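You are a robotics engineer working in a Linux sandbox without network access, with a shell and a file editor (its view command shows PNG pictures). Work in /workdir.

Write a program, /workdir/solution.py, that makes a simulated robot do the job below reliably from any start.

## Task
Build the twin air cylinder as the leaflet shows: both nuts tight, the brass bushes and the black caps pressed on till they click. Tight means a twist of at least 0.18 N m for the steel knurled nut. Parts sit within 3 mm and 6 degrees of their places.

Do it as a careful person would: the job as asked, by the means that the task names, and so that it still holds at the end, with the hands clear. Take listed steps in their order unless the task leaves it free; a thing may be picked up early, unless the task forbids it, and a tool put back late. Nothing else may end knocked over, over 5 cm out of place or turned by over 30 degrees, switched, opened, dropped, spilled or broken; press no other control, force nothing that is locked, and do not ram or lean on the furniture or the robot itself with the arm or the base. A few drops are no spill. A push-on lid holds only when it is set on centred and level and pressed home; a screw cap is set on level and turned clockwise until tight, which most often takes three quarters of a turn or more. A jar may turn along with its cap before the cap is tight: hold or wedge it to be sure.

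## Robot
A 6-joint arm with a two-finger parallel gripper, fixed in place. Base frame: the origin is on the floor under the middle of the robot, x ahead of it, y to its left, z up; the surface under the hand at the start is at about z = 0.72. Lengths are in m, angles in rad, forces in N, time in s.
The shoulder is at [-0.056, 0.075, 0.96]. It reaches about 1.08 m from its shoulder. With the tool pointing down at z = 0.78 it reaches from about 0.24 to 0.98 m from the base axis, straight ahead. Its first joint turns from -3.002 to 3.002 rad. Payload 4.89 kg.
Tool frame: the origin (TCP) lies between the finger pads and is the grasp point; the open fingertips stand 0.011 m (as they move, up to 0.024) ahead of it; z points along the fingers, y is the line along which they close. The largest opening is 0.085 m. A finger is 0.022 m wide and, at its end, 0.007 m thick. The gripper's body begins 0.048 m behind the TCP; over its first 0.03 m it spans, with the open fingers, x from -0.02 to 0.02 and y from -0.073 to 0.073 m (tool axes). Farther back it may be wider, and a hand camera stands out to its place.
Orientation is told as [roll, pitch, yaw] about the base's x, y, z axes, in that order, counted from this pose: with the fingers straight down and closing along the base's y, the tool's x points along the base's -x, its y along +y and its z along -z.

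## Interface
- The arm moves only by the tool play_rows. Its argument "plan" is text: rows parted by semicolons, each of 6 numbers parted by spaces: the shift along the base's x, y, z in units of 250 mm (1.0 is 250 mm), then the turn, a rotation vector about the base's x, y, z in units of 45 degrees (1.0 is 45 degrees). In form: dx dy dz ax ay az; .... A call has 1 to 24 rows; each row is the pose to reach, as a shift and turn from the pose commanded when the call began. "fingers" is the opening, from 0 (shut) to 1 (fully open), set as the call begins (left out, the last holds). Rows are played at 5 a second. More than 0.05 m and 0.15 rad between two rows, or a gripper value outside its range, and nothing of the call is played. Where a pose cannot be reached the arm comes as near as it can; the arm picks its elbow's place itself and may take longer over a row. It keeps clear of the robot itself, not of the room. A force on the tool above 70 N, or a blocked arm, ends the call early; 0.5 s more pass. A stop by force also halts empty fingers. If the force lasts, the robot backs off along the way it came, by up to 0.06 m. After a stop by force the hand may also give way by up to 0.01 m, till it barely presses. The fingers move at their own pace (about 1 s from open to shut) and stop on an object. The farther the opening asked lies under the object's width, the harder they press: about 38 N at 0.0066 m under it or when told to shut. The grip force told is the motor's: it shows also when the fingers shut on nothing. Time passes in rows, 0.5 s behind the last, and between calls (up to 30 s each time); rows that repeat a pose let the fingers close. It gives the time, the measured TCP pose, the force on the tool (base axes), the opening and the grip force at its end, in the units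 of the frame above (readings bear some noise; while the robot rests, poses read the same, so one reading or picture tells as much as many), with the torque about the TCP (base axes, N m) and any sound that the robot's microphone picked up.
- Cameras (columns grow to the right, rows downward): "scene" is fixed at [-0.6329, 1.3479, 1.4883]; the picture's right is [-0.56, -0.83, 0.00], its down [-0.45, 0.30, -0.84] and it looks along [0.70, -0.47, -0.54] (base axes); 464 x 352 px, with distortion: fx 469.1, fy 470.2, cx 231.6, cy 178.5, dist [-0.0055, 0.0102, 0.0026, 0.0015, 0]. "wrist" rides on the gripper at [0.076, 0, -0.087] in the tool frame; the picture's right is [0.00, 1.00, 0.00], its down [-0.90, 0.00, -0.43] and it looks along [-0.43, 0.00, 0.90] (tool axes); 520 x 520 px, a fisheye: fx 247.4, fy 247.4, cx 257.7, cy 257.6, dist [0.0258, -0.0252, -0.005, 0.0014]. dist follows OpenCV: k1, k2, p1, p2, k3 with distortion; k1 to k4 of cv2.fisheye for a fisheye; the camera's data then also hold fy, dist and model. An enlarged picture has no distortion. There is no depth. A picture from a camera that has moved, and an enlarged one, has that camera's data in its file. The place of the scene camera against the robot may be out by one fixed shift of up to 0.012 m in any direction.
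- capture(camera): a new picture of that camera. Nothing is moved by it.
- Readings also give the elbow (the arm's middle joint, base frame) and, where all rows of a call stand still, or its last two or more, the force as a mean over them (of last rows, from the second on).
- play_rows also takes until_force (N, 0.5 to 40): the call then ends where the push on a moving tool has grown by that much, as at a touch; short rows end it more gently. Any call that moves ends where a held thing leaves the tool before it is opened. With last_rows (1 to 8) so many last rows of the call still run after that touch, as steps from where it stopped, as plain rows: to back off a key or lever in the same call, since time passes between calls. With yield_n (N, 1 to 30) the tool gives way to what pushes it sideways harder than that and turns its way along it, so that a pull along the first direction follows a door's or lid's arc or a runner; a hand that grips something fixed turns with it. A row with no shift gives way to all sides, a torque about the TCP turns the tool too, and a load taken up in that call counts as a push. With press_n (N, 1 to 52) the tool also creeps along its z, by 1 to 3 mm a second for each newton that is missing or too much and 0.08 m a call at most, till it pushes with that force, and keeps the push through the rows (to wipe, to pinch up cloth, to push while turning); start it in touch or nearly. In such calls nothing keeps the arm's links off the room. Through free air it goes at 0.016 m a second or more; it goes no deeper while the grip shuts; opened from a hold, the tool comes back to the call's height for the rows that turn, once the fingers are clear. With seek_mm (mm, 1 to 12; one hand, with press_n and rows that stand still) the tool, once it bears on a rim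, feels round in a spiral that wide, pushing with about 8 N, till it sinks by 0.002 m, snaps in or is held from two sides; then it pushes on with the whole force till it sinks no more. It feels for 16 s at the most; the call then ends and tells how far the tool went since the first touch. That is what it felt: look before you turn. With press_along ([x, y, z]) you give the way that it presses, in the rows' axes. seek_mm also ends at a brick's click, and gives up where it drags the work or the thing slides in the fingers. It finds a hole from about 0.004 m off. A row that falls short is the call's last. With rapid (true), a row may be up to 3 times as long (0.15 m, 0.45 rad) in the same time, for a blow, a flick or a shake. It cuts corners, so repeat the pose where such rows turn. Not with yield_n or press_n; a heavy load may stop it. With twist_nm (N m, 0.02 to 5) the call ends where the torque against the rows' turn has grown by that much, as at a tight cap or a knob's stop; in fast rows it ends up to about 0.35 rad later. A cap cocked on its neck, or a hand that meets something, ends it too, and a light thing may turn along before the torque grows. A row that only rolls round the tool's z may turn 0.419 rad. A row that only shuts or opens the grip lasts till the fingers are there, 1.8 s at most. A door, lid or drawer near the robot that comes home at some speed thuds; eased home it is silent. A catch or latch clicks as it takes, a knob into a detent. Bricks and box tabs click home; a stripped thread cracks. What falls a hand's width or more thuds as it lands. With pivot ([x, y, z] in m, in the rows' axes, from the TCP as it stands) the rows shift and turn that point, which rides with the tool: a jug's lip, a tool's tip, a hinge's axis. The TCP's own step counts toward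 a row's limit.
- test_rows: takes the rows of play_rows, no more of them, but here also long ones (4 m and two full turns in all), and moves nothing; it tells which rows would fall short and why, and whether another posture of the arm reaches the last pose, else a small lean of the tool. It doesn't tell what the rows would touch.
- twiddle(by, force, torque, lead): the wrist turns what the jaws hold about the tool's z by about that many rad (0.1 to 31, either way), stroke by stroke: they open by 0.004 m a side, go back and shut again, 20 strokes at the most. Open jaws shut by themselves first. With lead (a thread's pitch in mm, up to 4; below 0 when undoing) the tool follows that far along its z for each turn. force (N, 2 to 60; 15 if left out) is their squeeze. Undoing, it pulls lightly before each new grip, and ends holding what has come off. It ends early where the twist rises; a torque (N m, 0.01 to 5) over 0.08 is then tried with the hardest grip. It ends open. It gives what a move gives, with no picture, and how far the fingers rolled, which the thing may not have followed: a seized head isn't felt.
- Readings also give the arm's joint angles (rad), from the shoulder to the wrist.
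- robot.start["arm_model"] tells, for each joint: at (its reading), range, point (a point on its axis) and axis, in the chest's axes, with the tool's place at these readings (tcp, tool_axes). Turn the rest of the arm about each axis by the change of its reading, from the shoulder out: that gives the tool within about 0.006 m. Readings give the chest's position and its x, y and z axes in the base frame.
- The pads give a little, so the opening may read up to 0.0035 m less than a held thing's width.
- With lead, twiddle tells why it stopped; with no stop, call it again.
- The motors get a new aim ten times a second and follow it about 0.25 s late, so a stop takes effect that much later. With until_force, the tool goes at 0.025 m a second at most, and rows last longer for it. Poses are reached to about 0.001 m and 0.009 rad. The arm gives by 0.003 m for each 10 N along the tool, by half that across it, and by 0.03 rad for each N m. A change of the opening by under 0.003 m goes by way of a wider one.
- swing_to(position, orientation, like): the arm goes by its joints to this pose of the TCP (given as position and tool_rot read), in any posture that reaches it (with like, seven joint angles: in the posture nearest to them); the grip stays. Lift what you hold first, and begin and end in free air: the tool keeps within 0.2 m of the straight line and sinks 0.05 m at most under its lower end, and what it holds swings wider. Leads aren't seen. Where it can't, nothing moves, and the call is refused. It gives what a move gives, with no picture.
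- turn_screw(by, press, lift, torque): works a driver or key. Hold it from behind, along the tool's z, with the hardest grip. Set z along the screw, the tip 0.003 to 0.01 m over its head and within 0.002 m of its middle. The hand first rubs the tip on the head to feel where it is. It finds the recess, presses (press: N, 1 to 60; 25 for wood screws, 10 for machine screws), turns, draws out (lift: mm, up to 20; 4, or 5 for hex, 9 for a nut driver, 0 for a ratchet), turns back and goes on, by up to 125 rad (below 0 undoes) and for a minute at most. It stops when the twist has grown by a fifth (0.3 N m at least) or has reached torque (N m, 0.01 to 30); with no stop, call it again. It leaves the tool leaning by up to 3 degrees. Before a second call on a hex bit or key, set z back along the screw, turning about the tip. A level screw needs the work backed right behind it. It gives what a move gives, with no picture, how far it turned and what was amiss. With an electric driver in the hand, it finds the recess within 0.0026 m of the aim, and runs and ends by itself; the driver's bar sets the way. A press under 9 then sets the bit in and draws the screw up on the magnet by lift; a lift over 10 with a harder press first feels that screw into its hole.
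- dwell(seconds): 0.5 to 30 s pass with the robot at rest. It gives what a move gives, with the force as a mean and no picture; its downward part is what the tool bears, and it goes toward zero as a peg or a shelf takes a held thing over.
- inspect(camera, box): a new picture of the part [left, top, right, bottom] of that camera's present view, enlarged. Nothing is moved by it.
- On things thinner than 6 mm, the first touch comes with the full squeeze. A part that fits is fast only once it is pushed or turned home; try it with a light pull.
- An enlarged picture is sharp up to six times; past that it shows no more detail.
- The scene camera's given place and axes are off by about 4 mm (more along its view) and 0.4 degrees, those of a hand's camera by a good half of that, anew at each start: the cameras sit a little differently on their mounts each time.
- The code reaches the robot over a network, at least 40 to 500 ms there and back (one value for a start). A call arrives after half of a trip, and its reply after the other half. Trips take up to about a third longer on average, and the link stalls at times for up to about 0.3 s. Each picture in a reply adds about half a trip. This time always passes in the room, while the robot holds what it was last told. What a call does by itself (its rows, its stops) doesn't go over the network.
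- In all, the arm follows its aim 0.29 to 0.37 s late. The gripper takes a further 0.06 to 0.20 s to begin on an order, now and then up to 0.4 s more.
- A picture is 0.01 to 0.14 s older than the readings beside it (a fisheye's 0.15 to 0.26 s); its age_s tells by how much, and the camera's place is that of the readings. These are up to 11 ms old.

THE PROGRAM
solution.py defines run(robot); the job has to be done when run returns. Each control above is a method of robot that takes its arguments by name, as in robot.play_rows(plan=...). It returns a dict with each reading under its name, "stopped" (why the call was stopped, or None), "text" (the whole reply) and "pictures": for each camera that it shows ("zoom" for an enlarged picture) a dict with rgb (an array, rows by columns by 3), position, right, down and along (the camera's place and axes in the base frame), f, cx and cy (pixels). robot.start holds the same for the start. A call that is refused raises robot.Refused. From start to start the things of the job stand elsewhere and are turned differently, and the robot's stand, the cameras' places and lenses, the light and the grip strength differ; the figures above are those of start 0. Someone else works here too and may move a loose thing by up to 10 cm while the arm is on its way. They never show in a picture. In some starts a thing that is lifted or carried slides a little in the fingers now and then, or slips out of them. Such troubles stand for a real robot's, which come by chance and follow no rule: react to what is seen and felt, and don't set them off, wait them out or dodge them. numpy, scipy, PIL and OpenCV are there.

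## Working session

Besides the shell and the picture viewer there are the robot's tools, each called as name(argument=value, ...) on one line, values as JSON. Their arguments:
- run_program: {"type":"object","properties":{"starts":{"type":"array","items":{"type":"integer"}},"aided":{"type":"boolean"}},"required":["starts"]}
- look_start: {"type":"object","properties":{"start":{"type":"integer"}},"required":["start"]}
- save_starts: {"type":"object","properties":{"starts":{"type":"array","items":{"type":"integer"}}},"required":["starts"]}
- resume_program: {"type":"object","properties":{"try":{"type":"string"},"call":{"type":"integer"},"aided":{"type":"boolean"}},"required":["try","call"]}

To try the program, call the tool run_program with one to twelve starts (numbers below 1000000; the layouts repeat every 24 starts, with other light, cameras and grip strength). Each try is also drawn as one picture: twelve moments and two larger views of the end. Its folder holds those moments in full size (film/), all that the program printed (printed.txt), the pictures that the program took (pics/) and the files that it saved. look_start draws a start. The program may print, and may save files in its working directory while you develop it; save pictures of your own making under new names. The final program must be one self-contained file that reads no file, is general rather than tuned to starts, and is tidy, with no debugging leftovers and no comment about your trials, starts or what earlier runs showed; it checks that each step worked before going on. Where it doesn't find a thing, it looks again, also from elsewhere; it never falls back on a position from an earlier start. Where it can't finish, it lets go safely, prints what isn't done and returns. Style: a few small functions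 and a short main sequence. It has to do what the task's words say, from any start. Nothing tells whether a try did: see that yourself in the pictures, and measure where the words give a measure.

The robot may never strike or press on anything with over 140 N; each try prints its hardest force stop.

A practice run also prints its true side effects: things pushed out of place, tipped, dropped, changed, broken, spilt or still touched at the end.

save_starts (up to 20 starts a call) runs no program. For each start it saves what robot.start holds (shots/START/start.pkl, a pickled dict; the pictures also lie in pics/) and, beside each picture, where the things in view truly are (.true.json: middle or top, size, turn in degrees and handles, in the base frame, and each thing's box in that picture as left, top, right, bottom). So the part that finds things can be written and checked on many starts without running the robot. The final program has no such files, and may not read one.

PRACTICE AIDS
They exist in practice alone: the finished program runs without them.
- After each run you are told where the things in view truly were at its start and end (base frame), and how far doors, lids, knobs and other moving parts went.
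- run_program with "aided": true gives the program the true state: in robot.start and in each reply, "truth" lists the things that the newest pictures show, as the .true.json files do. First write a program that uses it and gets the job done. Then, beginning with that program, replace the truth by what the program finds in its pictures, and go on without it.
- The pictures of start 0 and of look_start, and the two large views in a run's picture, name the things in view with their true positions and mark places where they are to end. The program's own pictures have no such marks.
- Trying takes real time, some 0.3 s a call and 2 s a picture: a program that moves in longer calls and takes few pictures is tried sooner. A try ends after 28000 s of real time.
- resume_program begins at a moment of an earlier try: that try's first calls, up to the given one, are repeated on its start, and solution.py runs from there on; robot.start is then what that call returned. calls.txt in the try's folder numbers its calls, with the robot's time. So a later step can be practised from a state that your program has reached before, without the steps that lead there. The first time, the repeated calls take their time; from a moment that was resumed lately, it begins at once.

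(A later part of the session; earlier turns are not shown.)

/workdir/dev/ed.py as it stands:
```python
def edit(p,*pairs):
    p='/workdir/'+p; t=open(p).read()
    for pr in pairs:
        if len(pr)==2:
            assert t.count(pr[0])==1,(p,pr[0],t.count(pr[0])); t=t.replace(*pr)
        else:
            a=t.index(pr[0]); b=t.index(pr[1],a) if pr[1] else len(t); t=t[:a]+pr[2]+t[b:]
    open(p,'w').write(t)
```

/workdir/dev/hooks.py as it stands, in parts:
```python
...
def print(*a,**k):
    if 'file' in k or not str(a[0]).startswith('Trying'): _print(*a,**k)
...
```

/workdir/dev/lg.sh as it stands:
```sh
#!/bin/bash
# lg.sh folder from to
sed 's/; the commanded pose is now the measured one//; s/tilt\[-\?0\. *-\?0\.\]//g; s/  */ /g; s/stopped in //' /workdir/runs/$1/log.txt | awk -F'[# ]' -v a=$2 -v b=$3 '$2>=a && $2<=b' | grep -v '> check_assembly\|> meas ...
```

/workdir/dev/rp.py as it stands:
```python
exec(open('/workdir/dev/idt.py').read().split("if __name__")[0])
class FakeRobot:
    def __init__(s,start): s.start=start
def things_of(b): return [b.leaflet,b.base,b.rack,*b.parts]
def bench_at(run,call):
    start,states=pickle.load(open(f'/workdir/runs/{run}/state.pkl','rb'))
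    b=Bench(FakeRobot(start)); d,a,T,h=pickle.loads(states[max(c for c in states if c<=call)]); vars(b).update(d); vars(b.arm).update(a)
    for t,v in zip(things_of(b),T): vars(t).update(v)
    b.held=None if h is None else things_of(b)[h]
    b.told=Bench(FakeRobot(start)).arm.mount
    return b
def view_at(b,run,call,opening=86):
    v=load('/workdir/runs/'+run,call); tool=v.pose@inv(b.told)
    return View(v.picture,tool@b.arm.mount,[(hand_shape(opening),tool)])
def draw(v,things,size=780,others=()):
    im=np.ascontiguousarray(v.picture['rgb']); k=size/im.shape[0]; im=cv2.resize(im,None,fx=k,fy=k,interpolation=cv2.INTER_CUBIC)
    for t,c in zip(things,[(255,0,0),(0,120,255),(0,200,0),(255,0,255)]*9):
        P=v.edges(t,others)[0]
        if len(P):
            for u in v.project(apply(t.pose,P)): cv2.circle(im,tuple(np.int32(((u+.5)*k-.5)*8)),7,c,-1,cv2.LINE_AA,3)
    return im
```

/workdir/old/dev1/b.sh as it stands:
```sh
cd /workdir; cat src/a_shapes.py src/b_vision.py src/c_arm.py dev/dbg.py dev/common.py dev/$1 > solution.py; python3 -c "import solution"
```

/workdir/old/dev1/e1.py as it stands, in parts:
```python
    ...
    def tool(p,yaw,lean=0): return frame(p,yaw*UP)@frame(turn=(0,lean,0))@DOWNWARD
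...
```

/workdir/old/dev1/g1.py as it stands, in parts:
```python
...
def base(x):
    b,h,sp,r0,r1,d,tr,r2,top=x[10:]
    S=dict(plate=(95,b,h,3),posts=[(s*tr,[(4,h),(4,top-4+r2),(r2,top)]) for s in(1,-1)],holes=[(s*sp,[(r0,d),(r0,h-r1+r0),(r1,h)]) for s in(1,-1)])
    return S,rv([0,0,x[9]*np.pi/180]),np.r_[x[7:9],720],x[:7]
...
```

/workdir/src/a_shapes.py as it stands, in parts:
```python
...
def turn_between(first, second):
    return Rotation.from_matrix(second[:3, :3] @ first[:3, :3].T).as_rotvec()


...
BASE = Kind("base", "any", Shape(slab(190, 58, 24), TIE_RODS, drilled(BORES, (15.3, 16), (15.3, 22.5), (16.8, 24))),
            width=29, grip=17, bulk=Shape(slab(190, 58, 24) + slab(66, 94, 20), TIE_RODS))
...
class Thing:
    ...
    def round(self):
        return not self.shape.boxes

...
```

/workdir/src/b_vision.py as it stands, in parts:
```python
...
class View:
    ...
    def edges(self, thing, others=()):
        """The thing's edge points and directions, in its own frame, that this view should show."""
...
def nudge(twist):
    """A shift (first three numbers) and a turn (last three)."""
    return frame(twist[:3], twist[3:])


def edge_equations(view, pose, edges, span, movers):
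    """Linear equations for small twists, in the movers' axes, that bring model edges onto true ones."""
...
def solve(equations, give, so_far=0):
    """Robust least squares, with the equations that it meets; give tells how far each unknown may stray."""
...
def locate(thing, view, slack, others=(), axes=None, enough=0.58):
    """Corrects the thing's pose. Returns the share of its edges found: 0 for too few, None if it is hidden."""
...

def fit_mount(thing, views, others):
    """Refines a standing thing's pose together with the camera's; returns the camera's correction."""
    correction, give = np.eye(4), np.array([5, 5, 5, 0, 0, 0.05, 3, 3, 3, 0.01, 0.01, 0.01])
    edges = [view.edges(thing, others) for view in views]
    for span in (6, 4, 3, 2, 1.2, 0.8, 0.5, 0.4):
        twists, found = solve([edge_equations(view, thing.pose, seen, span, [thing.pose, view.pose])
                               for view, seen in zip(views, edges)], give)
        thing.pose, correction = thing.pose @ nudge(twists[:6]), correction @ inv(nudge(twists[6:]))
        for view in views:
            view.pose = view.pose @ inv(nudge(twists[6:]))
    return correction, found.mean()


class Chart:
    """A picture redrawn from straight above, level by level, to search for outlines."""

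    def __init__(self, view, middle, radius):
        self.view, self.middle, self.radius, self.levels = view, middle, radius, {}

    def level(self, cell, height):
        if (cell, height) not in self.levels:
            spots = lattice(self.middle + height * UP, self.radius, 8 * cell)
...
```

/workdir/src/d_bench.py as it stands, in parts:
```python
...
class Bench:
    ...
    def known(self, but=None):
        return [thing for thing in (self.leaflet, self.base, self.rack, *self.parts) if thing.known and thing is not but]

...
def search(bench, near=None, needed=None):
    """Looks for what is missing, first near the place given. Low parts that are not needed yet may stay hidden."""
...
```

```bash
cd /workdir && dev/lg.sh 023_start27 0 45 | grep -A1 "base" | grep -v "^--\|play" | head -30; sed -n 1,14p dev/idt.py | cut -c1-220; cat > dev/cal.py <<'E'
exec(open('/workdir/dev/rp.py').read())
import re
def caldata(run):
    L=open(f'/workdir/runs/{run}/log.txt').read().splitlines()
    c0=[int(l.split()[0][1:]) for l in L if 'STEP calibrate' in l][0]
    calls=[int(l.split()[0][1:]) for l in L if 'see calibrate base' in l][-5:]
    b=bench_at(run,c0); return b,[view_at(b,run,c) for c in calls]
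def tw(c): return np.r_[c[:3,3],1000*turn_between(np.eye(4),c)]
if __name__=='__main__':
  for run in sys.argv[1:]:
    b,V=caldata(run); c,s=fit_mount(b.base,V,b.known()); print(run,tw(c),'%.2f'%s,b.base.pose[:3,3],flush=True)
E
python3 dev/cal.py 023_start27 023_start53 023_start49 023_start50 023_start28 020_start8 020_start10
```

```text
#13 see likeness base 0.84 [281.4 641.7 720. ] yaw104.3 d [-0.4 -1.3 0. ] True f007
#13 at [281.4 641.7 720. ] yaw104.3
#28 see calibrate base 0.78 [278.3 644.5 720.7] yaw104.4 d [-3.1 2.8 0.7] 
#30 see calibrate base 0.82 [279. 639.6 720.8] yaw104.5 d [-2.3 -2.1 0.8] 
#32 see calibrate base 0.86 [274.3 636.9 718. ] yaw104.3 d [-7.1 -4.7 -2. ] 
#34 see calibrate base 0.86 [270.4 639. 718.7] yaw104.4 d [-10.9 -2.7 -1.3] 
#36 see calibrate base 0.66 [270.8 642.3 718.4] yaw104.4 d [-10.6 0.6 -1.6] 
#36 see calibrate rack 0.94 [152.8 800.9 734.4] yaw1.1 d [-2.8 -0.9 0. ] 
#36 == STEP bring_base_near cpu35
#36 > bring_base_near
#36 == STEP fit barrel cpu35
#45 see check_assembly base 0.83 [270.2 641.8 734.4] yaw105.3 d [-6.1 -2.5 0. ] f018
exec(open('/workdir/dev/off.py').read())
import collections,re
K={k.name:k for k in PARTS+(BASE,RACK)}
def load(d,call):
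    shots=[int(l.split()[0]) for l in open(d+'/calls.txt') if l.split()[-1] in('capture','inspect')]
    F=sorted(glob.glob(d+'/pics/*.json'),key=lambda f:int(os.path.basename(f).split('_')[0]))
    f=F[shots.index(call)-len(shots)]; p=json.load(open(f)); p['rgb']=cv2.imread(f[:-4]+'png')[...,::-1]; return View(p,camera_pose(p))
def cases(pat):
    for d in sorted(glob.glob('/workdir/runs/'+pat)):
        s=int(d.split('start')[1]); T=truth(s); calls={l.split()[-1]:int(l.split()[0][1:]) for l in open(d+'/log.txt') if 'see likeness' in l}
        C=pickle.load(open(d+'/col.pkl','rb')); T+=[Thing(K[c[1]],c[3]) for c in C if c[0]=='pick_up']
        for who,k,share,pose,name,rgb,ref in C:
            if who=='likeness' and name in calls: yield d,calls[name],Thing(K[k],pose),share,any(u.kind.name==k and apart(u.pose,pose)<9 and abs(slant(u.pose)-slant(pose))<.5 for u in T),name
if __name__=='__main__':
023_start27 [-2.09  3.25 -7.54 -1.91  9.4  -2.41] 0.34 [277.27 644.26 728.66]
023_start53 [-1.77 -0.11  6.13  5.53 -2.41 -7.63] 0.60 [696.27 297.96 716.58]
023_start49 [-1.33 -2.73  4.    0.45 -1.16 -0.01] 0.74 [656.73 590.12 718.19]
023_start50 [ 1.13 -0.61 -4.38 -1.45  0.08  1.49] 0.90 [639.95 269.15 718.36]
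023_start28 [-0.38  0.35 -1.02  3.11 -3.89  0.09] 0.86 [752.68 483.69 718.79]
020_start8 [-0.5  -1.66 -4.02  4.53 -2.96  2.7 ] 0.77 [507.08 557.77 718.76]
020_start10 [-0.65  1.12  1.9  -2.06 -2.99  2.79] 0.91 [638.64 133.79 718.75]
```

```bash
cd /workdir && python3 - <<'E'
exec(open('/workdir/dev/ed.py').read())
edit('src/b_vision.py',
('def fit_mount(thing, views, others):','class Chart:','''def rough_mount(thing, views, others, reach):
    """The twists of the thing and of the camera that explain where each view by itself shows the thing."""
    seen = [Thing(thing.kind, thing.pose) for _ in views]
    shares = [locate(each, view, (reach, reach, reach / 2, 0, 0, 0.02), others, enough=0) or 0 for each, view in zip(seen, views)]
    equations = [(np.c_[thing.pose[:3, :3], view.pose[:3, :3]], (each.pose - thing.pose)[:3, 3], [share ** 4] * 3, [0.3] * 3)
                 for each, view, share in zip(seen, views, shares)]
    return np.c_[solve(equations, np.repeat((10, 4), 3))[0].reshape(2, 3), np.zeros((2, 3))].ravel()


def fit_mount(thing, views, others):
    """Refines a standing thing's pose together with the camera's; returns the camera's correction."""
    correction, total = np.eye(4), np.zeros(12)
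    give = np.array([20, 20, 20, 0, 0, 0.05, 4, 4, 4, 0.01, 0.01, 0.01])
    for span in (14, 5, 1.5, 1, 0.7, 0.5, 0.4, 0.4):
        if span > 2:
            twists = rough_mount(thing, views, others, span)
        else:
            twists, _ = solve([edge_equations(view, thing.pose, view.edges(thing, others), span, [thing.pose, view.pose])
                               for view in views], give, total)
        thing.pose, correction = thing.pose @ nudge(twists[:6]), correction @ inv(nudge(twists[6:]))
        total += twists
        for view in views:
            view.pose = view.pose @ inv(nudge(twists[6:]))
    return correction


'''))
E
sed -i '/^  for run in sys.argv/,$d' dev/cal.py; cat >> dev/cal.py <<'E'
  for run in sys.argv[1:]:
    run=run.split('/')[-1]
    b,V=caldata(run); t0=time.time(); O=b.known(b.base); c=fit_mount(b.base,V,O); dt=time.time()-t0; R=[]
    for v in V:
        t=Thing(BASE,b.base.pose); s=locate(t,v,(5,5,3,0,0,.02),O,enough=0); R.append('%.2f/%.1f'%(s,norm((t.pose-b.base.pose)[:3,3])))
    print(run,tw(c).round(1),'z%.1f'%b.base.pose[2,3],*R,'%.0fs'%dt,flush=True)
E
(python3 dev/cal.py runs/023_* runs/018_* > /tmp/c1.txt 2>&1 &); python3 dev/cal.py runs/020_* runs/019_* > /tmp/c2.txt 2>&1; cat /tmp/c1.txt /tmp/c2.txt
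```

```text
023_start27 [ 1.9  1.3  1.7 -7.   6.   4.3] z719.1 0.85/0.1 0.92/0.3 0.91/0.2 0.96/0.2 0.91/0.2 10s
023_start28 [-0.4  0.3 -1.   3.1 -3.9  0.1] z718.8 0.91/0.2 0.88/0.1 0.92/0.2 0.92/0.2 0.89/0.6 8s
023_start30 [-1.  -1.  -1.4 -0.6  3.9  0.1] z718.8 0.90/0.5 0.91/0.1 0.93/0.1 0.91/0.4 0.93/0.3 8s
023_start37 [ 1.4  1.7  0.1  4.5  1.2 -6.8] z717.8 0.89/0.2 0.87/0.2 0.88/0.2 0.88/0.3 0.86/0.2 10s
023_start38 [-1.1 -0.6 -0.4  4.5 -1.5 -2.2] z719.1 0.92/0.3 0.92/0.1 0.86/0.2 0.93/0.3 0.95/0.1 8s
023_start40 [-0.9  0.9 -0.7  0.4 -1.7 -3.4] z719.6 0.89/0.1 0.90/0.1 0.90/0.1 0.94/0.0 0.93/0.1 8s
023_start43 [ 0.3 -1.2  4.5  0.4 -2.  -2.9] z718.5 0.92/0.3 0.92/0.3 0.88/0.5 0.95/0.1 0.93/0.2 8s
023_start46 [ 1.6  0.7 -0.8 -1.4 -1.  -0.2] z718.6 0.92/0.1 0.91/0.2 0.90/0.1 0.91/0.2 0.94/0.2 7s
023_start47 [ 0.5 -0.3 -1.6 -0.3  5.9  0.3] z718.9 0.91/0.4 0.93/0.0 0.95/0.5 0.88/0.1 0.88/0.2 7s
023_start49 [-1.3 -2.7  4.   0.5 -1.2  0. ] z718.2 0.81/0.1 0.75/0.2 0.78/0.4 0.89/0.2 0.85/0.5 11s
023_start50 [ 1.1 -0.6 -4.4 -1.4  0.1  1.5] z718.4 0.91/0.4 0.96/0.1 0.96/0.1 0.93/0.3 0.93/0.2 7s
023_start53 [-2.4  0.5  5.   5.4 -3.   0.6] z717.4 0.87/0.2 0.90/0.4 0.90/0.2 0.92/0.6 0.91/0.1 7s
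018_start25 [-0.1  1.5  2.  -2.  -4.3  5. ] z719.3 0.91/0.3 0.85/0.2 0.84/0.3 0.95/0.2 0.92/0.2 7s
018_start26 [ 0.1 -1.   0.1 -2.4  3.7  2.1] z718.4 0.89/0.4 0.97/0.2 0.97/0.2 0.95/0.1 0.94/0.2 7s
018_start29 [ 0.4 -0.   2.3 -8.6 -2.1  2. ] z718.6 0.89/0.1 0.89/0.0 0.92/0.2 0.92/0.1 0.87/0.2 8s
018_start31 [ 0.2  1.9  5.9 -0.3  3.5  0.3] z719.4 0.88/0.4 0.94/0.1 0.88/0.2 0.90/0.2 0.87/0.2 7s
018_start32 [ 0.  -1.3 -0.8 -1.7  0.5 -0.4] z718.5 0.95/0.3 0.94/0.2 0.90/0.4 0.91/0.2 0.88/0.2 7s
018_start33 [ 1.3 -0.4  0.8 -0.8 -0.3 -6.6] z719.3 0.94/0.4 0.92/0.1 0.91/0.3 0.94/0.2 0.90/0.1 7s
020_start10 [-0.6  1.1  1.9 -2.1 -3.   2.8] z718.8 0.94/0.2 0.94/0.3 0.95/0.1 0.97/0.1 0.95/0.2 8s
020_start11 [ 0.7 -2.8 -0.2 -2.   1.4  1. ] z718.5 0.94/0.2 0.95/0.1 0.94/0.1 0.94/0.3 0.93/0.2 8s
020_start15 [-1.9 -2.7 -0.8 -2.5  1.3  1.8] z719.1 0.92/0.2 0.92/0.3 0.93/0.7 0.94/0.1 0.89/0.4 8s
020_start18 [ 0.6 -0.5  1.7  2.   0.9 -0.3] z719.1 0.94/0.2 0.91/0.2 0.92/0.1 0.95/0.1 0.88/0.2 8s
020_start21 [-1.3  0.4  2.6 -2.4 -1.3  0.5] z719.5 0.92/0.4 0.92/0.2 0.90/0.2 0.95/0.1 0.92/0.7 8s
020_start24 [-0.4  0.8 -3.1 -7.  -3.3  1.4] z719.6 0.96/0.2 0.95/0.1 0.96/0.1 0.94/0.1 0.94/0.2 8s
020_start36 [ 1.  -0.7 -0.5  3.4 -1.6 -1.5] z719.7 0.96/0.7 0.91/0.2 0.96/0.3 0.93/0.3 0.94/0.1 8s
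020_start41 [-1.9  1.1  0.2  0.8 -1.8 -2.7] z719.3 0.91/0.2 0.91/0.1 0.95/0.4 0.96/0.5 0.92/0.1 7s
020_start44 [ 1.5  2.1 -0.7  2.4  5.3  4. ] z719.5 0.92/0.1 0.93/0.3 0.94/0.5 0.92/0.3 0.89/0.5 7s
020_start7 [ 0.9 -0.8 -1.6 -2.8  0.4  2.4] z719.1 0.95/0.4 0.95/0.1 0.94/0.1 0.93/0.2 0.90/0.1 7s
020_start8 [-0.5 -1.7 -4.   4.5 -3.   2.6] z718.8 0.88/1.0 0.86/0.0 0.82/0.3 0.83/0.2 0.86/0.6 8s
020_start9 [-0.7 -1.3 -0.9 -4.2 -0.5 -0.4] z718.8 0.96/0.5 0.92/0.3 0.92/0.1 0.94/0.3 0.91/0.2 7s
019_start25 [-0.5  1.6  2.1 -1.4 -2.8  3. ] z719.0 0.90/0.6 0.85/0.3 0.86/0.7 0.95/0.2 0.92/0.3 7s
019_start26 [ 0.1 -1.   0.1 -2.3  3.7  2.6] z718.4 0.90/0.4 0.97/0.1 0.96/0.2 0.95/0.2 0.94/0.2 7s
019_start31 [ 0.3  1.8  5.9 -0.6  3.4 -0.2] z719.4 0.89/0.4 0.94/0.1 0.88/0.3 0.90/0.2 0.88/0.2 7s
019_start33 [ 1.4 -0.4  0.9 -0.8 -0.6 -5.8] z719.1 0.95/0.4 0.91/0.1 0.92/0.2 0.93/0.2 0.91/0.2 7s
019_start34 [ 2.1  1.7 -1.3 -0.5  0.9 -3.8] z718.9 0.94/0.1 0.94/0.2 0.92/0.0 0.95/0.4 0.94/0.1 7s
019_start35 [ 2.2 -2.   0.2 -4.1 -1.1  3.3] z718.4 0.89/0.5 0.90/0.1 0.91/0.2 0.92/0.2 0.90/0.2 7s
019_start39 [ 1.2  0.1 -0.8  1.9 -2.5 -9.4] z718.9 0.94/0.1 0.93/0.3 0.94/0.1 0.95/0.1 0.89/0.3 7s
019_start42 [ 0.4  0.8  2.  -3.6  2.8 -1.1] z719.0 0.91/0.0 0.91/0.2 0.88/0.1 0.94/0.2 0.84/0.2 8s
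```

```bash
cd /workdir && cat > /tmp/t.py <<'E'
__name__='x'
exec(open('/workdir/dev/cal.py').read())
for run in ('023_start30','023_start40','023_start53'):
    b,V=caldata(run); L=open(f'/workdir/runs/{run}/log.txt').read().splitlines()
    P=[L[i-1] for i,l in enumerate(L) if 'see calibrate base' in l]
    print(run,b.told[:3,3], b.arm.robot.start['tool_rot'])
    for v,l in zip(V,P):
        p=np.array(re.search(r'\[([^\]]*)\] j',l).group(1).split(),float); print((v.pose@inv(b.told))[:3,3]-p, v.picture['position'],v.picture['along'],v.picture['f'],v.picture['cx'])
    b2=bench_at(run,60); print(tw(inv(b.told)@b2.arm.mount),b2.table)
E
python3 /tmp/t.py
```

```text
023_start30 [ 76.2  -1.6 -85.8] [0.0, 0.0, 0.0]
[-2.08 -2.83 -0.34] [0.6259, -0.0719, 0.9963] [-0.2656, 0.3363, -0.9035] 392.6 416.7
[-1.81 -0.36 -0.33] [0.6415, 0.0515, 1.0235] [0.0484, 0.0852, -0.9952] 445.5 250.7
[ 0.14 -0.28 -0.22] [0.5426, -0.022, 0.996] [0.4218, -0.0703, -0.904] 415.8 72.5
[ 0.83 -0.89 -0.12] [0.5593, 0.1745, 0.9893] [0.2742, -0.6227, -0.7329] 503.9 275.8
[ 0.72 -2.98 -0.01] [0.661, 0.0919, 0.9964] [-0.2016, -0.3799, -0.9028] 444.9 264.3
[ 1.01  0.06 -2.73 -0.12  2.65  2.71] 720.6018890121014
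023_start40 [ 74.4  -0.9 -85.8] [0.0, 0.0, 0.0]
[ 2.47 -1.86  0.01] [0.8056, 0.3236, 0.9968] [-0.3902, 0.1851, -0.902] 423.3 435.6
[ 0.41 -1.85  0.47] [0.7388, 0.4233, 1.0238] [0.0091, 0.094, -0.9955] 458.9 313.8
[-0.29 -0.2   0.16] [0.7072, 0.3301, 0.996] [0.4103, 0.1243, -0.9035] 511.8 93.3
[ 0.95  0.86 -0.57] [0.6384, 0.5153, 0.989] [0.5191, -0.4398, -0.7329] 605.1 238.8
[2.48 0.62 0.06] [0.7649, 0.4861, 0.9956] [-0.0164, -0.4333, -0.9011] 433.1 248.6
[ 0.09 -0.13 -1.73  0.78 -2.03 -3.82] 719.9376599596899
023_start53 [ 75.3    1.75 -85.6 ] [0.0, 0.0, 0.002]
[1.02 2.62 0.63] [0.7259, 0.2066, 0.9961] [-0.3706, 0.222, -0.9018] 416.5 394.6
[1.58 1.54 0.31] [0.6967, 0.3277, 1.0233] [0.0149, 0.0934, -0.9955] 513.7 258.9
[ 0.14 -0.11  0.26] [0.6297, 0.224, 0.996] [0.4192, 0.0843, -0.904] 436.9 74.7
[-1.12  0.96 -0.03] [0.5769, 0.4138, 0.9902] [0.4712, -0.4818, -0.7388] 498.1 268.7
[-1.28  2.12  0.17] [0.7005, 0.3736, 0.9947] [-0.0559, -0.4289, -0.9016] 513.4 290.1
[ -1.74   0.05   5.63   6.65  -4.1  -18.5 ] 717.0669949161502
```

```bash
cd /workdir && python3 - <<'E'
exec(open('/workdir/dev/ed.py').read())
edit('dev/rp.py',("tool=v.pose@inv(b.told)\n","""tool=v.pose@inv(b.told)
    l=[l for l in open(f'/workdir/runs/{run}/log.txt') if l[0]=='#' and int(l.split()[0][1:])<call and ' . ' in l][-1]
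    tool[:3,3]=np.array(re.search(r'\\[([^\\]]*)\\] j',l).group(1).split(),float); opening=round(float(re.search(r' w(\\S+)',l).group(1)))+1
"""))
E
(python3 dev/cal.py runs/023_* runs/018_* > /tmp/c1.txt 2>&1 &); python3 dev/cal.py runs/020_* runs/019_* > /tmp/c2.txt 2>&1; cat /tmp/c1.txt /tmp/c2.txt | sed 's/\[.*\]//; s/ [0-9]*s$//'
```

```text
023_start27  z719.7 0.86/0.0 0.92/0.3 0.91/0.2 0.96/0.2 0.91/0.2
023_start28  z720.1 0.92/0.2 0.88/0.1 0.93/0.3 0.92/0.1 0.89/0.1
023_start30  z720.6 0.90/0.3 0.91/0.1 0.93/0.1 0.91/0.4 0.94/0.1
023_start37  z719.3 0.88/0.2 0.87/0.0 0.88/0.4 0.89/0.2 0.85/0.1
023_start38  z719.7 0.92/0.2 0.92/0.1 0.87/0.1 0.94/0.3 0.95/0.1
023_start40  z719.9 0.89/0.4 0.90/0.1 0.90/0.1 0.94/0.3 0.93/0.2
023_start43  z719.9 0.92/0.1 0.93/0.5 0.87/0.2 0.94/0.1 0.93/0.0
023_start46  z719.6 0.91/0.1 0.92/0.1 0.90/0.3 0.91/0.2 0.95/0.1
023_start47  z720.1 0.92/0.6 0.93/0.2 0.95/0.4 0.88/0.4 0.88/0.2
023_start49  z719.4 0.81/0.2 0.75/0.2 0.77/0.1 0.88/0.4 0.85/0.5
023_start50  z719.5 0.93/0.4 0.96/0.1 0.96/0.1 0.93/0.1 0.93/0.1
023_start53  z718.5 0.89/0.3 0.90/0.1 0.91/0.1 0.93/0.5 0.89/0.1
018_start25  z719.9 0.90/0.2 0.86/0.1 0.84/0.1 0.95/0.3 0.92/0.2
018_start26  z719.5 0.90/0.2 0.97/0.0 0.97/0.1 0.95/0.2 0.94/0.1
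018_start29  z719.3 0.88/0.1 0.89/0.1 0.92/0.2 0.92/0.1 0.87/0.2
018_start31  z720.4 0.88/0.5 0.93/0.2 0.88/0.3 0.90/0.1 0.89/0.1
018_start32  z719.9 0.94/0.5 0.94/0.0 0.90/0.2 0.91/0.4 0.88/0.4
018_start33  z720.1 0.94/0.3 0.92/0.2 0.91/0.3 0.93/0.1 0.90/0.2
020_start10  z720.0 0.94/0.2 0.94/0.2 0.94/0.1 0.97/0.1 0.95/0.2
020_start11  z719.1 0.94/0.1 0.95/0.2 0.94/0.1 0.94/0.1 0.94/0.1
020_start15  z719.8 0.92/0.1 0.93/0.2 0.93/0.4 0.94/0.2 0.88/0.3
020_start18  z720.0 0.94/0.1 0.91/0.1 0.91/0.2 0.95/0.2 0.91/0.3
020_start21  z720.0 0.92/0.3 0.93/0.2 0.90/0.1 0.95/0.1 0.92/0.6
020_start24  z720.3 0.96/0.2 0.95/0.1 0.96/0.4 0.94/0.2 0.94/0.3
020_start36  z719.9 0.95/0.6 0.91/0.1 0.96/0.2 0.93/0.2 0.95/0.1
020_start41  z719.6 0.90/0.2 0.91/0.1 0.95/0.3 0.96/0.1 0.92/0.1
020_start44  z719.8 0.92/0.1 0.93/0.2 0.94/0.2 0.92/0.3 0.90/0.1
020_start7  z719.2 0.94/0.4 0.95/0.1 0.94/0.2 0.93/0.3 0.89/0.3
020_start8  z719.9 0.89/0.9 0.87/0.1 0.82/0.3 0.83/0.2 0.87/0.4
020_start9  z719.6 0.97/0.6 0.93/0.2 0.92/0.2 0.94/0.6 0.92/0.2
019_start25  z719.8 0.90/0.4 0.86/0.2 0.87/0.3 0.95/0.3 0.92/0.4
019_start26  z719.2 0.91/0.3 0.96/0.2 0.96/0.1 0.95/0.2 0.94/0.1
019_start31  z720.1 0.89/0.5 0.94/0.1 0.89/0.3 0.90/0.2 0.90/0.1
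019_start33  z720.3 0.94/0.4 0.91/0.1 0.92/0.4 0.93/0.2 0.91/0.1
019_start34  z719.5 0.93/0.1 0.94/0.1 0.93/0.0 0.95/0.1 0.94/0.1
019_start35  z719.7 0.90/0.3 0.90/0.2 0.91/0.2 0.92/0.4 0.90/0.3
019_start39  z719.8 0.94/0.1 0.93/0.3 0.94/0.4 0.95/0.0 0.89/0.2
019_start42  z720.1 0.91/0.2 0.90/0.2 0.89/0.0 0.94/0.1 0.86/0.2
```

```bash
cd /workdir && dev/lg.sh 023_start47 37 46 | grep -v "swin"; echo ...; dev/lg.sh 023_start47 441 470 | grep -v "swin\|> scan" | head -40; echo; dev/lg.sh 023_start49 292 312 | grep -v "swin\|> scan"
```

```text
#37 . play 8 {fingers: 0.518} [ 917.6 -163.6 855. ] j2.01 F [0.61, -0.05, 0.4] w44.0 
#38 see pick_up barrel 0.90 [ 915.4 -162.6 720.1]  d [-0.8 -0.1 0. ] f019
#40 . play 3 [ 915.2 -162.5 840.4] j2.01 F [0.25, -0.1, -0.19] w44.0 
#41 . play 7 {until_force: 7} [ 914.9 -163.5 807.7] j2.01 F [-0.7, 0.0, -0.3] w44.0 
#42 . play 1 {fingers: 0.0} [ 914.9 -163.4 807.9] j2.01 F [0.09, 0.2, 0.22] w29.5 
#42 grasp [ 916.2 -162.5 807.4]  open44 via None
#43 . play 4 [ 915.5 -163.1 855.2] j2.01 F [0.0, 0.3, 0.8] w0.0 
#43 TROUBLE the barrel is not in the fingers
#43 > recover
#44 . play 1 [ 915.6 -162.8 854.8] j2.01 F [0.08, -0.22, -0.04] w0.0 row 1: the held thing left the tool
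#44 TROUBLE row 1: the held thing left the tool
#44 > recover
#45 . play 1 [ 915.6 -162.8 854.8] j2.01 F [0.16, -0.14, 0.12] w0.0 
#46 . play 1 {fingers: 0.071} [ 915.6 -162.8 854.8] j2.01 F [0.28, -0.24, 0.14] w5.8 
...
#441 . play 3 [ 612.5 -110.3 789.3] j-2.27 F [0.4, 0.6, -1.4] w24.7 
#441 > line_up bush+26 109
#442 . play 11 [ 642.2 -104.2 888. ] j-2.24 F [-0.5, -0.1, 0.8] w0.1 row 7: the held thing left the tool
#442 TROUBLE row 7: the held thing left the tool
#442 > recover
#443 . play 1 [ 641.1 -104.8 887.9] j-2.24 F [-0.11, 0.15, 0.04] w0.1 
#444 . play 1 {fingers: 0.072} [ 641.1 -104.8 888. ] j-2.24 F [-0.26, -0.11, 0.11] w6.0 
#445 . play 6 [ 640. -105.4 936.1] j-2.24 F [0.0, -0.3, 0.8] w6.0 
#445 > search bush+26
#446 . play 7 {fingers: 1.0} [ 653.2 -31. 1071.1] j-1.67 F [-0.36, 0.38, 0.39] w84.7 
#450 . play 12 {fingers: 1.0} [ 776. -29.2 1070.8] j-0.46 F [0.55, 0.11, 0.22] w84.7 
#453 . play 19 {fingers: 1.0} [ 556.3 -238.9 1071.4] j1.18 F [-0.4, -0.4, 0.04] w84.7 
#455 see likeness bush 0.51 [ 620.6 -125.6 732.6] tilt[-185. 983.] yaw100.6 d [-0.6 -0.2 0. ] True f087
#456 . play 24 {fingers: 1.0} [ 704. -373.1 1069.7] j-1.65 F [0.03, 0.14, 0.16] w84.7 
#459 . play 9 {fingers: 1.0} [ 783.4 -164.5 1071.6] j-1.65 F [-0.04, 0.55, 0.28] w84.7 
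#462 . play 9 {fingers: 1.0} [ 802.3 53.7 1069.1] j-1.66 F [-0.11, 0.53, 0.08] w84.7 
#465 . play 9 {fingers: 1.0} [ 750.5 272.2 1070.4] j-1.65 F [-0.07, 0.85, 0.05] w84.7 
#467 . play 9 {fingers: 1.0} [ 639.1 467.6 1069.8] j-1.64 F [-0.21, 0.12, 0.12] w84.7 

#292 . play 3 [872.1 130.6 785.1] j1.04 F [-0.1, -0.6, -0.1] w27.4 
#292 > line_up nut+76 128.5
#293 . play 24 [753.7 465.1 895.2] j-1.24 F [-0.8, 0.3, 0.1] w0.1 thud 
#294 . play 11 [753.8 465. 895.4] j-1.24 F [-0.7, 0.4, -0.4] w0.1 row 1: the held thing left the tool
#294 TROUBLE row 1: the held thing left the tool
#294 > recover
#295 . play 1 [753.9 464.7 895.3] j-1.24 F [0.01, -0.35, -0.09] w0.1 
#296 . play 1 {fingers: 0.072} [753.9 464.7 895.3] j-1.24 F [0.14, -0.09, -0.19] w5.9 
#297 . play 4 [754.1 464.8 934.3] j-1.24 F [-0.2, 0.3, 0.5] w5.9 
#297 > search nut+76
#298 . play 7 {fingers: 1.0} [ 694.8 516.5 1069.5] j-1.64 F [-0.71, 0.07, 0.72] w84.7 
#299 see review cap 0.53 [615.8 239.9 719.3]  d [1.3 1.4 0. ] 
#300 see likeness nut 0.59 [766.6 423.9 719.3]  d [-0.3 0.1 0. ] True f077
#301 see likeness nut 0.61 [1108.7 807.1 732.7] tilt[ 697. -717.] yaw-45.8 d [0.9 8.8 0. ] True f078
#301 see likeness nut 0.72 [1019.1 847.8 732.7] tilt[ 781. -625.] yaw-38.7 d [2.2 7. 0. ] True f079
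#301 see likeness nut 0.81 [1105.3 802.8 732.7] tilt[-703. 711.] yaw134.7 d [-0.3 3.4 0. ] True f080
#301 see likeness nut 0.54 [716.3 607.3 732.7] tilt[965. 261.] yaw15.1 d [-2.1 -2.6 0. ] True f081
#301 see likeness nut 0.83 [1113.4 847.4 732.7] tilt[ 733. -681.] yaw-42.9 d [-3.5 -2. 0. ] True f082
#301 see likeness nut 0.82 [1100.1 833.4 732.7] tilt[ 731. -683.] yaw-43.0 d [-3.3 -2.4 0. ] True f083
#301 see likeness nut 0.51 [716.7 600.6 756.7] tilt[962. 273.] yaw15.9 d [-2.1 0.5 0. ] True f084
#301 see likeness nut 0.54 [852.3 564. 732.7] tilt[687. 727.] yaw46.6 d [ 7.2 -0. 0. ] True f085
#301 see likeness nut 0.81 [1153.6 741.7 732.7] tilt[-626. 780.] yaw128.7 d [10. 6.3 0. ] True f086
#301 at [1113.4 847.4 732.7] tilt[ 733. -681.] yaw-42.9
#302 . play 10 [ 680.4 534.2 1069.6] j-2.52 F [0.07, -0.17, -0.1] w84.7 
#303 see confirm nut None [1113.4 847.4 732.7] tilt[ 733. -681.] yaw-42.9 d [0. 0. 0.] f087
#303 > fit nut+76
#303 > pick_up nut+76
#303 TROUBLE the nut cannot be grasped where it seems to be
#303 > recover
#304 . play 1 {fingers: 1.0} [ 680.4 534.1 1069.6] j-2.52 F [-0.07, 0.0, 0.06] w84.7 
#305 . play 1 [ 679.4 534.6 1073.9] j-2.52 F [0.0, 0.3, -0.9] w84.7 
#305 > search nut+76
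#305 TROUBLE there is no clear way for the arm
#305 > recover
#306 . play 1 {fingers: 1.0} [ 679.4 534.5 1074. ] j-2.52 F [0.22, -0.06, 0.04] w84.7 
#307 . play 1 [ 680.3 533.9 1078.8] j-2.52 F [0.2, 0.0, 0.9] w84.7 
#307 > search
#308 . play 9 {fingers: 1.0} [ 626.1 588.5 1069.8] j-1.64 F [-0.03, -0.2, 0.07] w84.7 
#310 see likeness nut 0.74 [764.9 425.4 719.3]  d [-2.3 1.7 0. ] True f088
#310 at [764.9 425.4 719.3] 
#310 > fit nut+76
#310 > pick_up nut+76
#310 grasp [764.9 425.4 748.8]  open42 via None
#311 . play 14 {fingers: 0.494} [764.9 426. 784.3] j-1.72 F [-0.1, -0.1, -0.5] w42.3 
#312 see pick_up nut 0.86 [766.1 424.8 719.3]  d [ 1.2 -0.6 0. ] f089
#312 see pick_up nut 0.40 [765.7 425.4 739.3]  d [0.8 0. 0. ] f090
```

```bash
cd /workdir && ls && wc -l src/*.py && cat src/a_shapes.py
```

```text
dev
old
pics
runs
shots
solution.py
src
start0
  321 src/a_shapes.py
  254 src/b_vision.py
  150 src/c_arm.py
  312 src/d_bench.py
  541 src/e_steps.py
 1578 total
"""Builds the twin air cylinder. Lengths are in mm; poses are 4x4 matrices in the base frame."""
from dataclasses import dataclass
from functools import cache, cached_property
from itertools import product

import cv2
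import numpy as np
from numpy.linalg import inv, norm
from scipy.spatial.transform import Rotation


# ---------------------------------------------------------------- geometry

UP = np.array([0.0, 0.0, 1.0])
DOWNWARD = np.diag([-1.0, 1.0, -1.0, 1.0])
ALL_ROUND = np.linspace(0, 2 * np.pi, 24, endpoint=False)
EITHER_WAY = np.array([0, np.pi])
PADS = (0, 0, 13)           # where the fingers have a thing, in the tool frame


class Trouble(Exception):
    """A step did not work."""


class NotFound(Trouble):
    """A thing is nowhere to be seen."""


class Lost(Trouble):
    """A thing is not where it was thought to be."""

    def __init__(self, thing, state="is not where it should be"):
        super().__init__(f"the {thing.kind.name} {state}")
        self.thing = thing


def frame(place=(0, 0, 0), turn=(0, 0, 0)):
    pose = np.eye(4)
    pose[:3, :3] = cv2.Rodrigues(np.array(turn, float))[0]
    pose[:3, 3] = place
    return pose


def spin(angle):
    return frame(turn=angle * UP)


def tilt(angle):
    return frame(turn=(0, angle, 0))


def about(axes, motion):
    """The motion, given in those axes, in the base frame."""
    return axes @ motion @ inv(axes)


def raised(pose, height):
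    return frame(height * UP) @ pose


def apply(pose, points):
    return np.asarray(points, float) @ pose[:3, :3].T + pose[:3, 3]


def turn_between(first, second):
    return Rotation.from_matrix(second[:3, :3] @ first[:3, :3].T).as_rotvec()


def heading(pose):
    return np.arctan2(pose[1, 0] - pose[0, 1], pose[0, 0] + pose[1, 1])


def bearing(vector):
    return np.arctan2(vector[1], vector[0])


def slant(pose):
    """The angle between the pose's z axis and the upward direction."""
    return np.arccos(np.clip(pose[2, 2], -1, 1))


def apart(first, second):
    return norm(first[:2, 3] - second[:2, 3])


def unit(vectors):
    return vectors / np.maximum(norm(vectors, axis=-1, keepdims=True), 1e-9)


def wrapped(angle):
    return (angle + np.pi) % (2 * np.pi) - np.pi


def spaced(start, end, step):
    return np.linspace(start, end, 1 + int(np.ceil(norm(np.subtract(end, start)) / step)))


def lattice(middle, radius, step):
    """A level square of points, as rows by columns."""
    steps = np.arange(step / 2 - radius, radius, step)
    return np.dstack(np.meshgrid(steps, steps, [0])) + middle


def ring(x, radius, z, count):
    angle = np.linspace(0, 2 * np.pi, count, endpoint=False)
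    outward = np.c_[np.cos(angle), np.sin(angle), np.zeros(count)]
    return radius * outward + (x, 0, z), np.cross(UP, outward)


def line(start, end):
    points = spaced(start, end, 2.5)
    return points, np.tile(unit(np.subtract(end, start)), (len(points), 1))


class Shape:
    """A solid of boxes (low corner, high corner), and of posts and holes (x, [(radius, z), ...])."""

    def __init__(self, boxes=(), posts=(), holes=()):
        self.boxes = [np.sort(np.array(box, float), axis=0) for box in boxes]
        self.posts = [(x, np.array(profile, float)) for x, profile in posts]
        self.holes = [(x, np.array(profile, float)) for x, profile in holes]

    def gap(self, points):
        """About how far the points are outside the solid, with its holes filled."""
        x, y, z = np.moveaxis(points, -1, 0)
        gaps = []
        for low, high in self.boxes:
            beyond = np.maximum(low - points, points - high)
            gaps.append(norm(np.maximum(beyond, 0), axis=-1) + np.minimum(beyond.max(-1), 0))
        for middle, profile in self.posts:
            radius, height = profile.T
            sideways = np.hypot(x - middle, y) - np.interp(z, height, radius)
            gaps.append(np.maximum(sideways, np.maximum(height[0] - z, z - height[-1])))
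        return np.min(gaps, axis=0)

    def hides(self, points, eye):
        """Which of the points the solid hides from the eye."""
        steps = np.r_[0.3, 0.7, 1.2, 2:30:1.5, 30:240:4]
        steps = np.minimum(steps, norm(eye - points, axis=1)[:, None] - 30)
        rays = points[:, None] + unit(eye - points)[:, None] * steps[..., None]
        solid = self.gap(rays) < -0.01
        for middle, profile in self.holes:
            bore = np.interp(rays[..., 2], profile[:, 1], profile[:, 0], 0, 0)
            solid &= np.hypot(rays[..., 0] - middle, rays[..., 1]) >= bore
        return solid.any(1)

    def edges(self, eye):
        """Points on the edges and outlines that the eye sees, with their directions."""
        found = [ring(x, radius, z, int(24 + 2 * radius))
                 for x, profile in self.posts + self.holes for radius, z in profile]
        for x, profile in self.posts:
            for ((radius, low), (next_radius, high)), side in product(zip(profile, profile[1:]), (-1, 1)):
                away = np.hypot(eye[0] - x, eye[1])
                if radius == next_radius and away > radius:
                    angle = np.arctan2(eye[1], eye[0] - x) + side * np.arccos(radius / away)
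                    foot = np.array([x + radius * np.cos(angle), radius * np.sin(angle), 0])
                    found.append(line(foot + low * UP, foot + high * UP))
        for low, high in self.boxes:
            for side, z in product((low, high), (low[2], high[2])):
                found.append(line((low[0] + 4, side[1], z), (high[0] - 4, side[1], z)))
                found.append(line((side[0], low[1] + 4, z), (side[0], high[1] - 4, z)))
        points, directions = (np.vstack(column) for column in zip(*found))
        seen = ~self.hides(points, eye)
        return points[seen], directions[seen]

    @cached_property
    def skin(self):
        """Points all over the solid."""
        points = [list(product(*(spaced(a, b, max(7, (b - a) / 30)) for a, b in box.T))) for box in self.boxes]
        for x, profile in self.posts:
            radius, height = profile.T
            points += [ring(x, np.interp(z, height, radius), z, 12)[0]
                       for z in np.r_[height, spaced(height[0], height[-1], 12)]]
        points = np.vstack(points)
        return points[self.gap(points) > -0.5]

    @cached_property
    def corners(self):
        return np.vstack([list(product(*box.T)) for box in self.boxes])


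def slab(length, width, height):
    return [((-length / 2, -width / 2, 0), (length / 2, width / 2, height))]


def drilled(places, *profile):
    return [(x, profile) for x in places]


def fingertip(opening):
    """How far the fingertips stand ahead of the TCP."""
    return np.interp(opening, (0, 21, 35, 45, 55, 70, 85), (24, 24, 23, 21.7, 19.8, 16.2, 11))


@cache
def hand_shape(opening):
    """The gripper with its camera, in the tool frame."""
    half, tip = opening / 2, fingertip(opening)
    boxes = [((-20, -70, -95), (20, 70, -48)), ((-40, -40, -200), (40, 40, -72)),
             ((-62, -18, -120), (-38, 18, -70)), ((38, -17, -130), (104, 17, -82))]
    for side in (-1, 1):
        for width, thickness, back, front in ((11, 8, 38, 0), (8, 15, 38, 4), (20, 24, 60, 32),
                                              (15, 38, 72, 36), (15, 48, 72, 50)):
            boxes.append(((-width, side * half, tip - back), (width, side * (half + thickness), tip - front)))
    return Shape(boxes)


# ---------------------------------------------------------------- the parts

@dataclass(frozen=True, eq=False)
class Kind:
    name: str
    colour: str
    shape: Shape
    width: float = 0        # between the fingers
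    grip: float = 0         # height of the fingertips over its foot
    seats: tuple = (0,)     # its places along the base
    level: float = 0        # height of its foot once it is fitted
    entry: float = 0        # height of its foot where it first meets the assembly
    bulk: Shape = None      # the room it may take up, if that is more than its shape


BORES, TIES, RACK_HOLES = (-26, 26), (-76, 76), (-35, 35)
TIE_RODS = [(x, [(4, 24), (4, 129), (3, 130)]) for x in TIES]

LEAFLET = Kind("leaflet", "any", Shape([((-210, 0, -2), (210, 305, 0)), ((-200, 10, -7), (200, 295, -1)),
                                         ((-203, 10, 0), (203, 99, 0.1)), ((-203, 187, 0), (203, 276, 0.1)),
                                         ((53, 33, 0.1), (193, 77, 0.2))]))
BASE = Kind("base", "any", Shape(slab(190, 58, 24), TIE_RODS, drilled(BORES, (15.3, 16), (15.3, 22.5), (16.8, 24))),
            width=29, grip=17, bulk=Shape(slab(190, 58, 24) + slab(66, 94, 20), TIE_RODS))
RACK = Kind("rack", "any", Shape(slab(140, 60, 30), holes=drilled(RACK_HOLES, (13, 29), (14, 30))))
BARREL = Kind("barrel", "grey", Shape([], [(0, [(14.5, 0), (15, 0.5), (15, 89.5), (14.5, 90)])],
                                      drilled([0], (13.8, 0), (13, 0.8), (13, 89.2), (13.8, 90))),
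              width=30, grip=64, seats=BORES, level=16, entry=24)
ROD = Kind("piston rod", "any", Shape([], [(0, [(11.6, 0), (12.6, 1), (12.6, 13), (11.6, 14), (6, 14.01),
                                                (6, 133.5), (5.5, 134), (4, 134.01), (4, 155), (3, 156)])]),
           width=12, grip=108, seats=BORES, level=16, entry=106)
SLEEVE = Kind("sleeve", "pale", Shape([], [(0, [(9.8, 0), (11, 1.2), (11, 28.8), (9.8, 30)])],
                                      drilled([0], (8, 0), (6.5, 1.5), (6.5, 28.5), (8, 30))),
              width=22, grip=12, seats=BORES, level=30, entry=172)
HEAD = Kind("head", "blue", Shape(slab(190, 42, 20), [], drilled(TIES, (6, 0), (4.5, 1.5), (4.5, 19.2), (5.3, 20))
                                  + drilled(BORES, (16.8, 0), (15.3, 1.5), (15.3, 5), (9.2, 5.01), (9.2, 19.2), (10, 20))),
            width=42, grip=4, level=101, entry=172)
NUT = Kind("nut", "pale", Shape([], [(0, [(9, 0), (9, 5), (12.4, 5.01), (13.4, 6), (13.4, 19), (12.4, 20)])],
                                drilled([0], (5.6, 0), (4.4, 1.2), (4.4, 20))),
           width=28, grip=6, seats=TIES, level=121, entry=130)
BUSH = Kind("bush", "brass", Shape([], [(0, [(8, 0), (9, 1), (9, 12), (12.5, 12.01), (12.5, 23), (11.5, 24)])],
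                                   drilled([0], (7.6, 0), (6.4, 1.2), (6.4, 24))),
            width=25, grip=15.5, seats=BORES, level=109, entry=172)
YOKE = Kind("yoke", "red", Shape(slab(84, 26, 12), [], drilled(BORES, (5.8, 0), (4.6, 1.2), (4.6, 10.8), (5.8, 12))),
            width=26, grip=3, level=150, entry=172)
CAP = Kind("cap", "black", Shape([], [(0, [(11, 0), (11, 15), (8, 19)])], drilled([0], (5.4, 0), (4.2, 1.2), (4.2, 10))),
           width=22, grip=4, seats=BORES, level=162, entry=172)
PARTS = (BARREL, ROD, SLEEVE, HEAD, NUT, BUSH, YOKE, CAP)       # in the leaflet's order
ONE_WAY_UP = (HEAD, NUT, BUSH, CAP)


@dataclass(eq=False)
class Thing:
    kind: Kind
    pose: np.ndarray = None
    seat: float = 0
    known: bool = False         # whether the pose can be relied on
    fitted: bool = False
    propped: bool = False       # whether it lies with one end on something
    view: object = None         # the picture in which it was found

    @property
    def shape(self):
        return self.kind.shape

    @property
    def bulk(self):
        return self.kind.bulk or self.kind.shape

    @property
    def height(self):
        return self.shape.skin[:, 2].max()

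    @property
    def length(self):
        return np.ptp(self.shape.skin, axis=0).max()

    @property
    def middle(self):
        return apply(self.pose, self.height / 2 * UP)

    @property
    def heights(self):
        """Those of its lowest and highest points."""
        return self.skin[:, 2].min(), self.skin[:, 2].max()

    @property
    def skin(self):
        return apply(self.pose, self.bulk.skin)

    @property
    def round(self):
        return not self.shape.boxes

    @property
    def upright(self):
        return slant(self.pose) < 0.3

    @property
    def same_all_round(self):
        return self.round and abs(self.pose[2, 2]) > 0.9


def resting(kind, turn):
    """The pose, turned like this, in which a part lies on the origin."""
    pose = frame(-Thing(kind, turn).middle) @ turn
    return raised(pose, -Thing(kind, pose).heights[0])


def ways_to_rest(kind, fallen):
    turns = [np.eye(4)]
    if fallen and kind in PARTS:
        turns.append(tilt(np.pi / 2 + 0.055 * (kind is ROD)) if Thing(kind).round else frame(turn=(np.pi / 2, 0, 0)))
        turns += [tilt(np.pi)] * (kind in ONE_WAY_UP)
    return [resting(kind, turn) for turn in turns]
```

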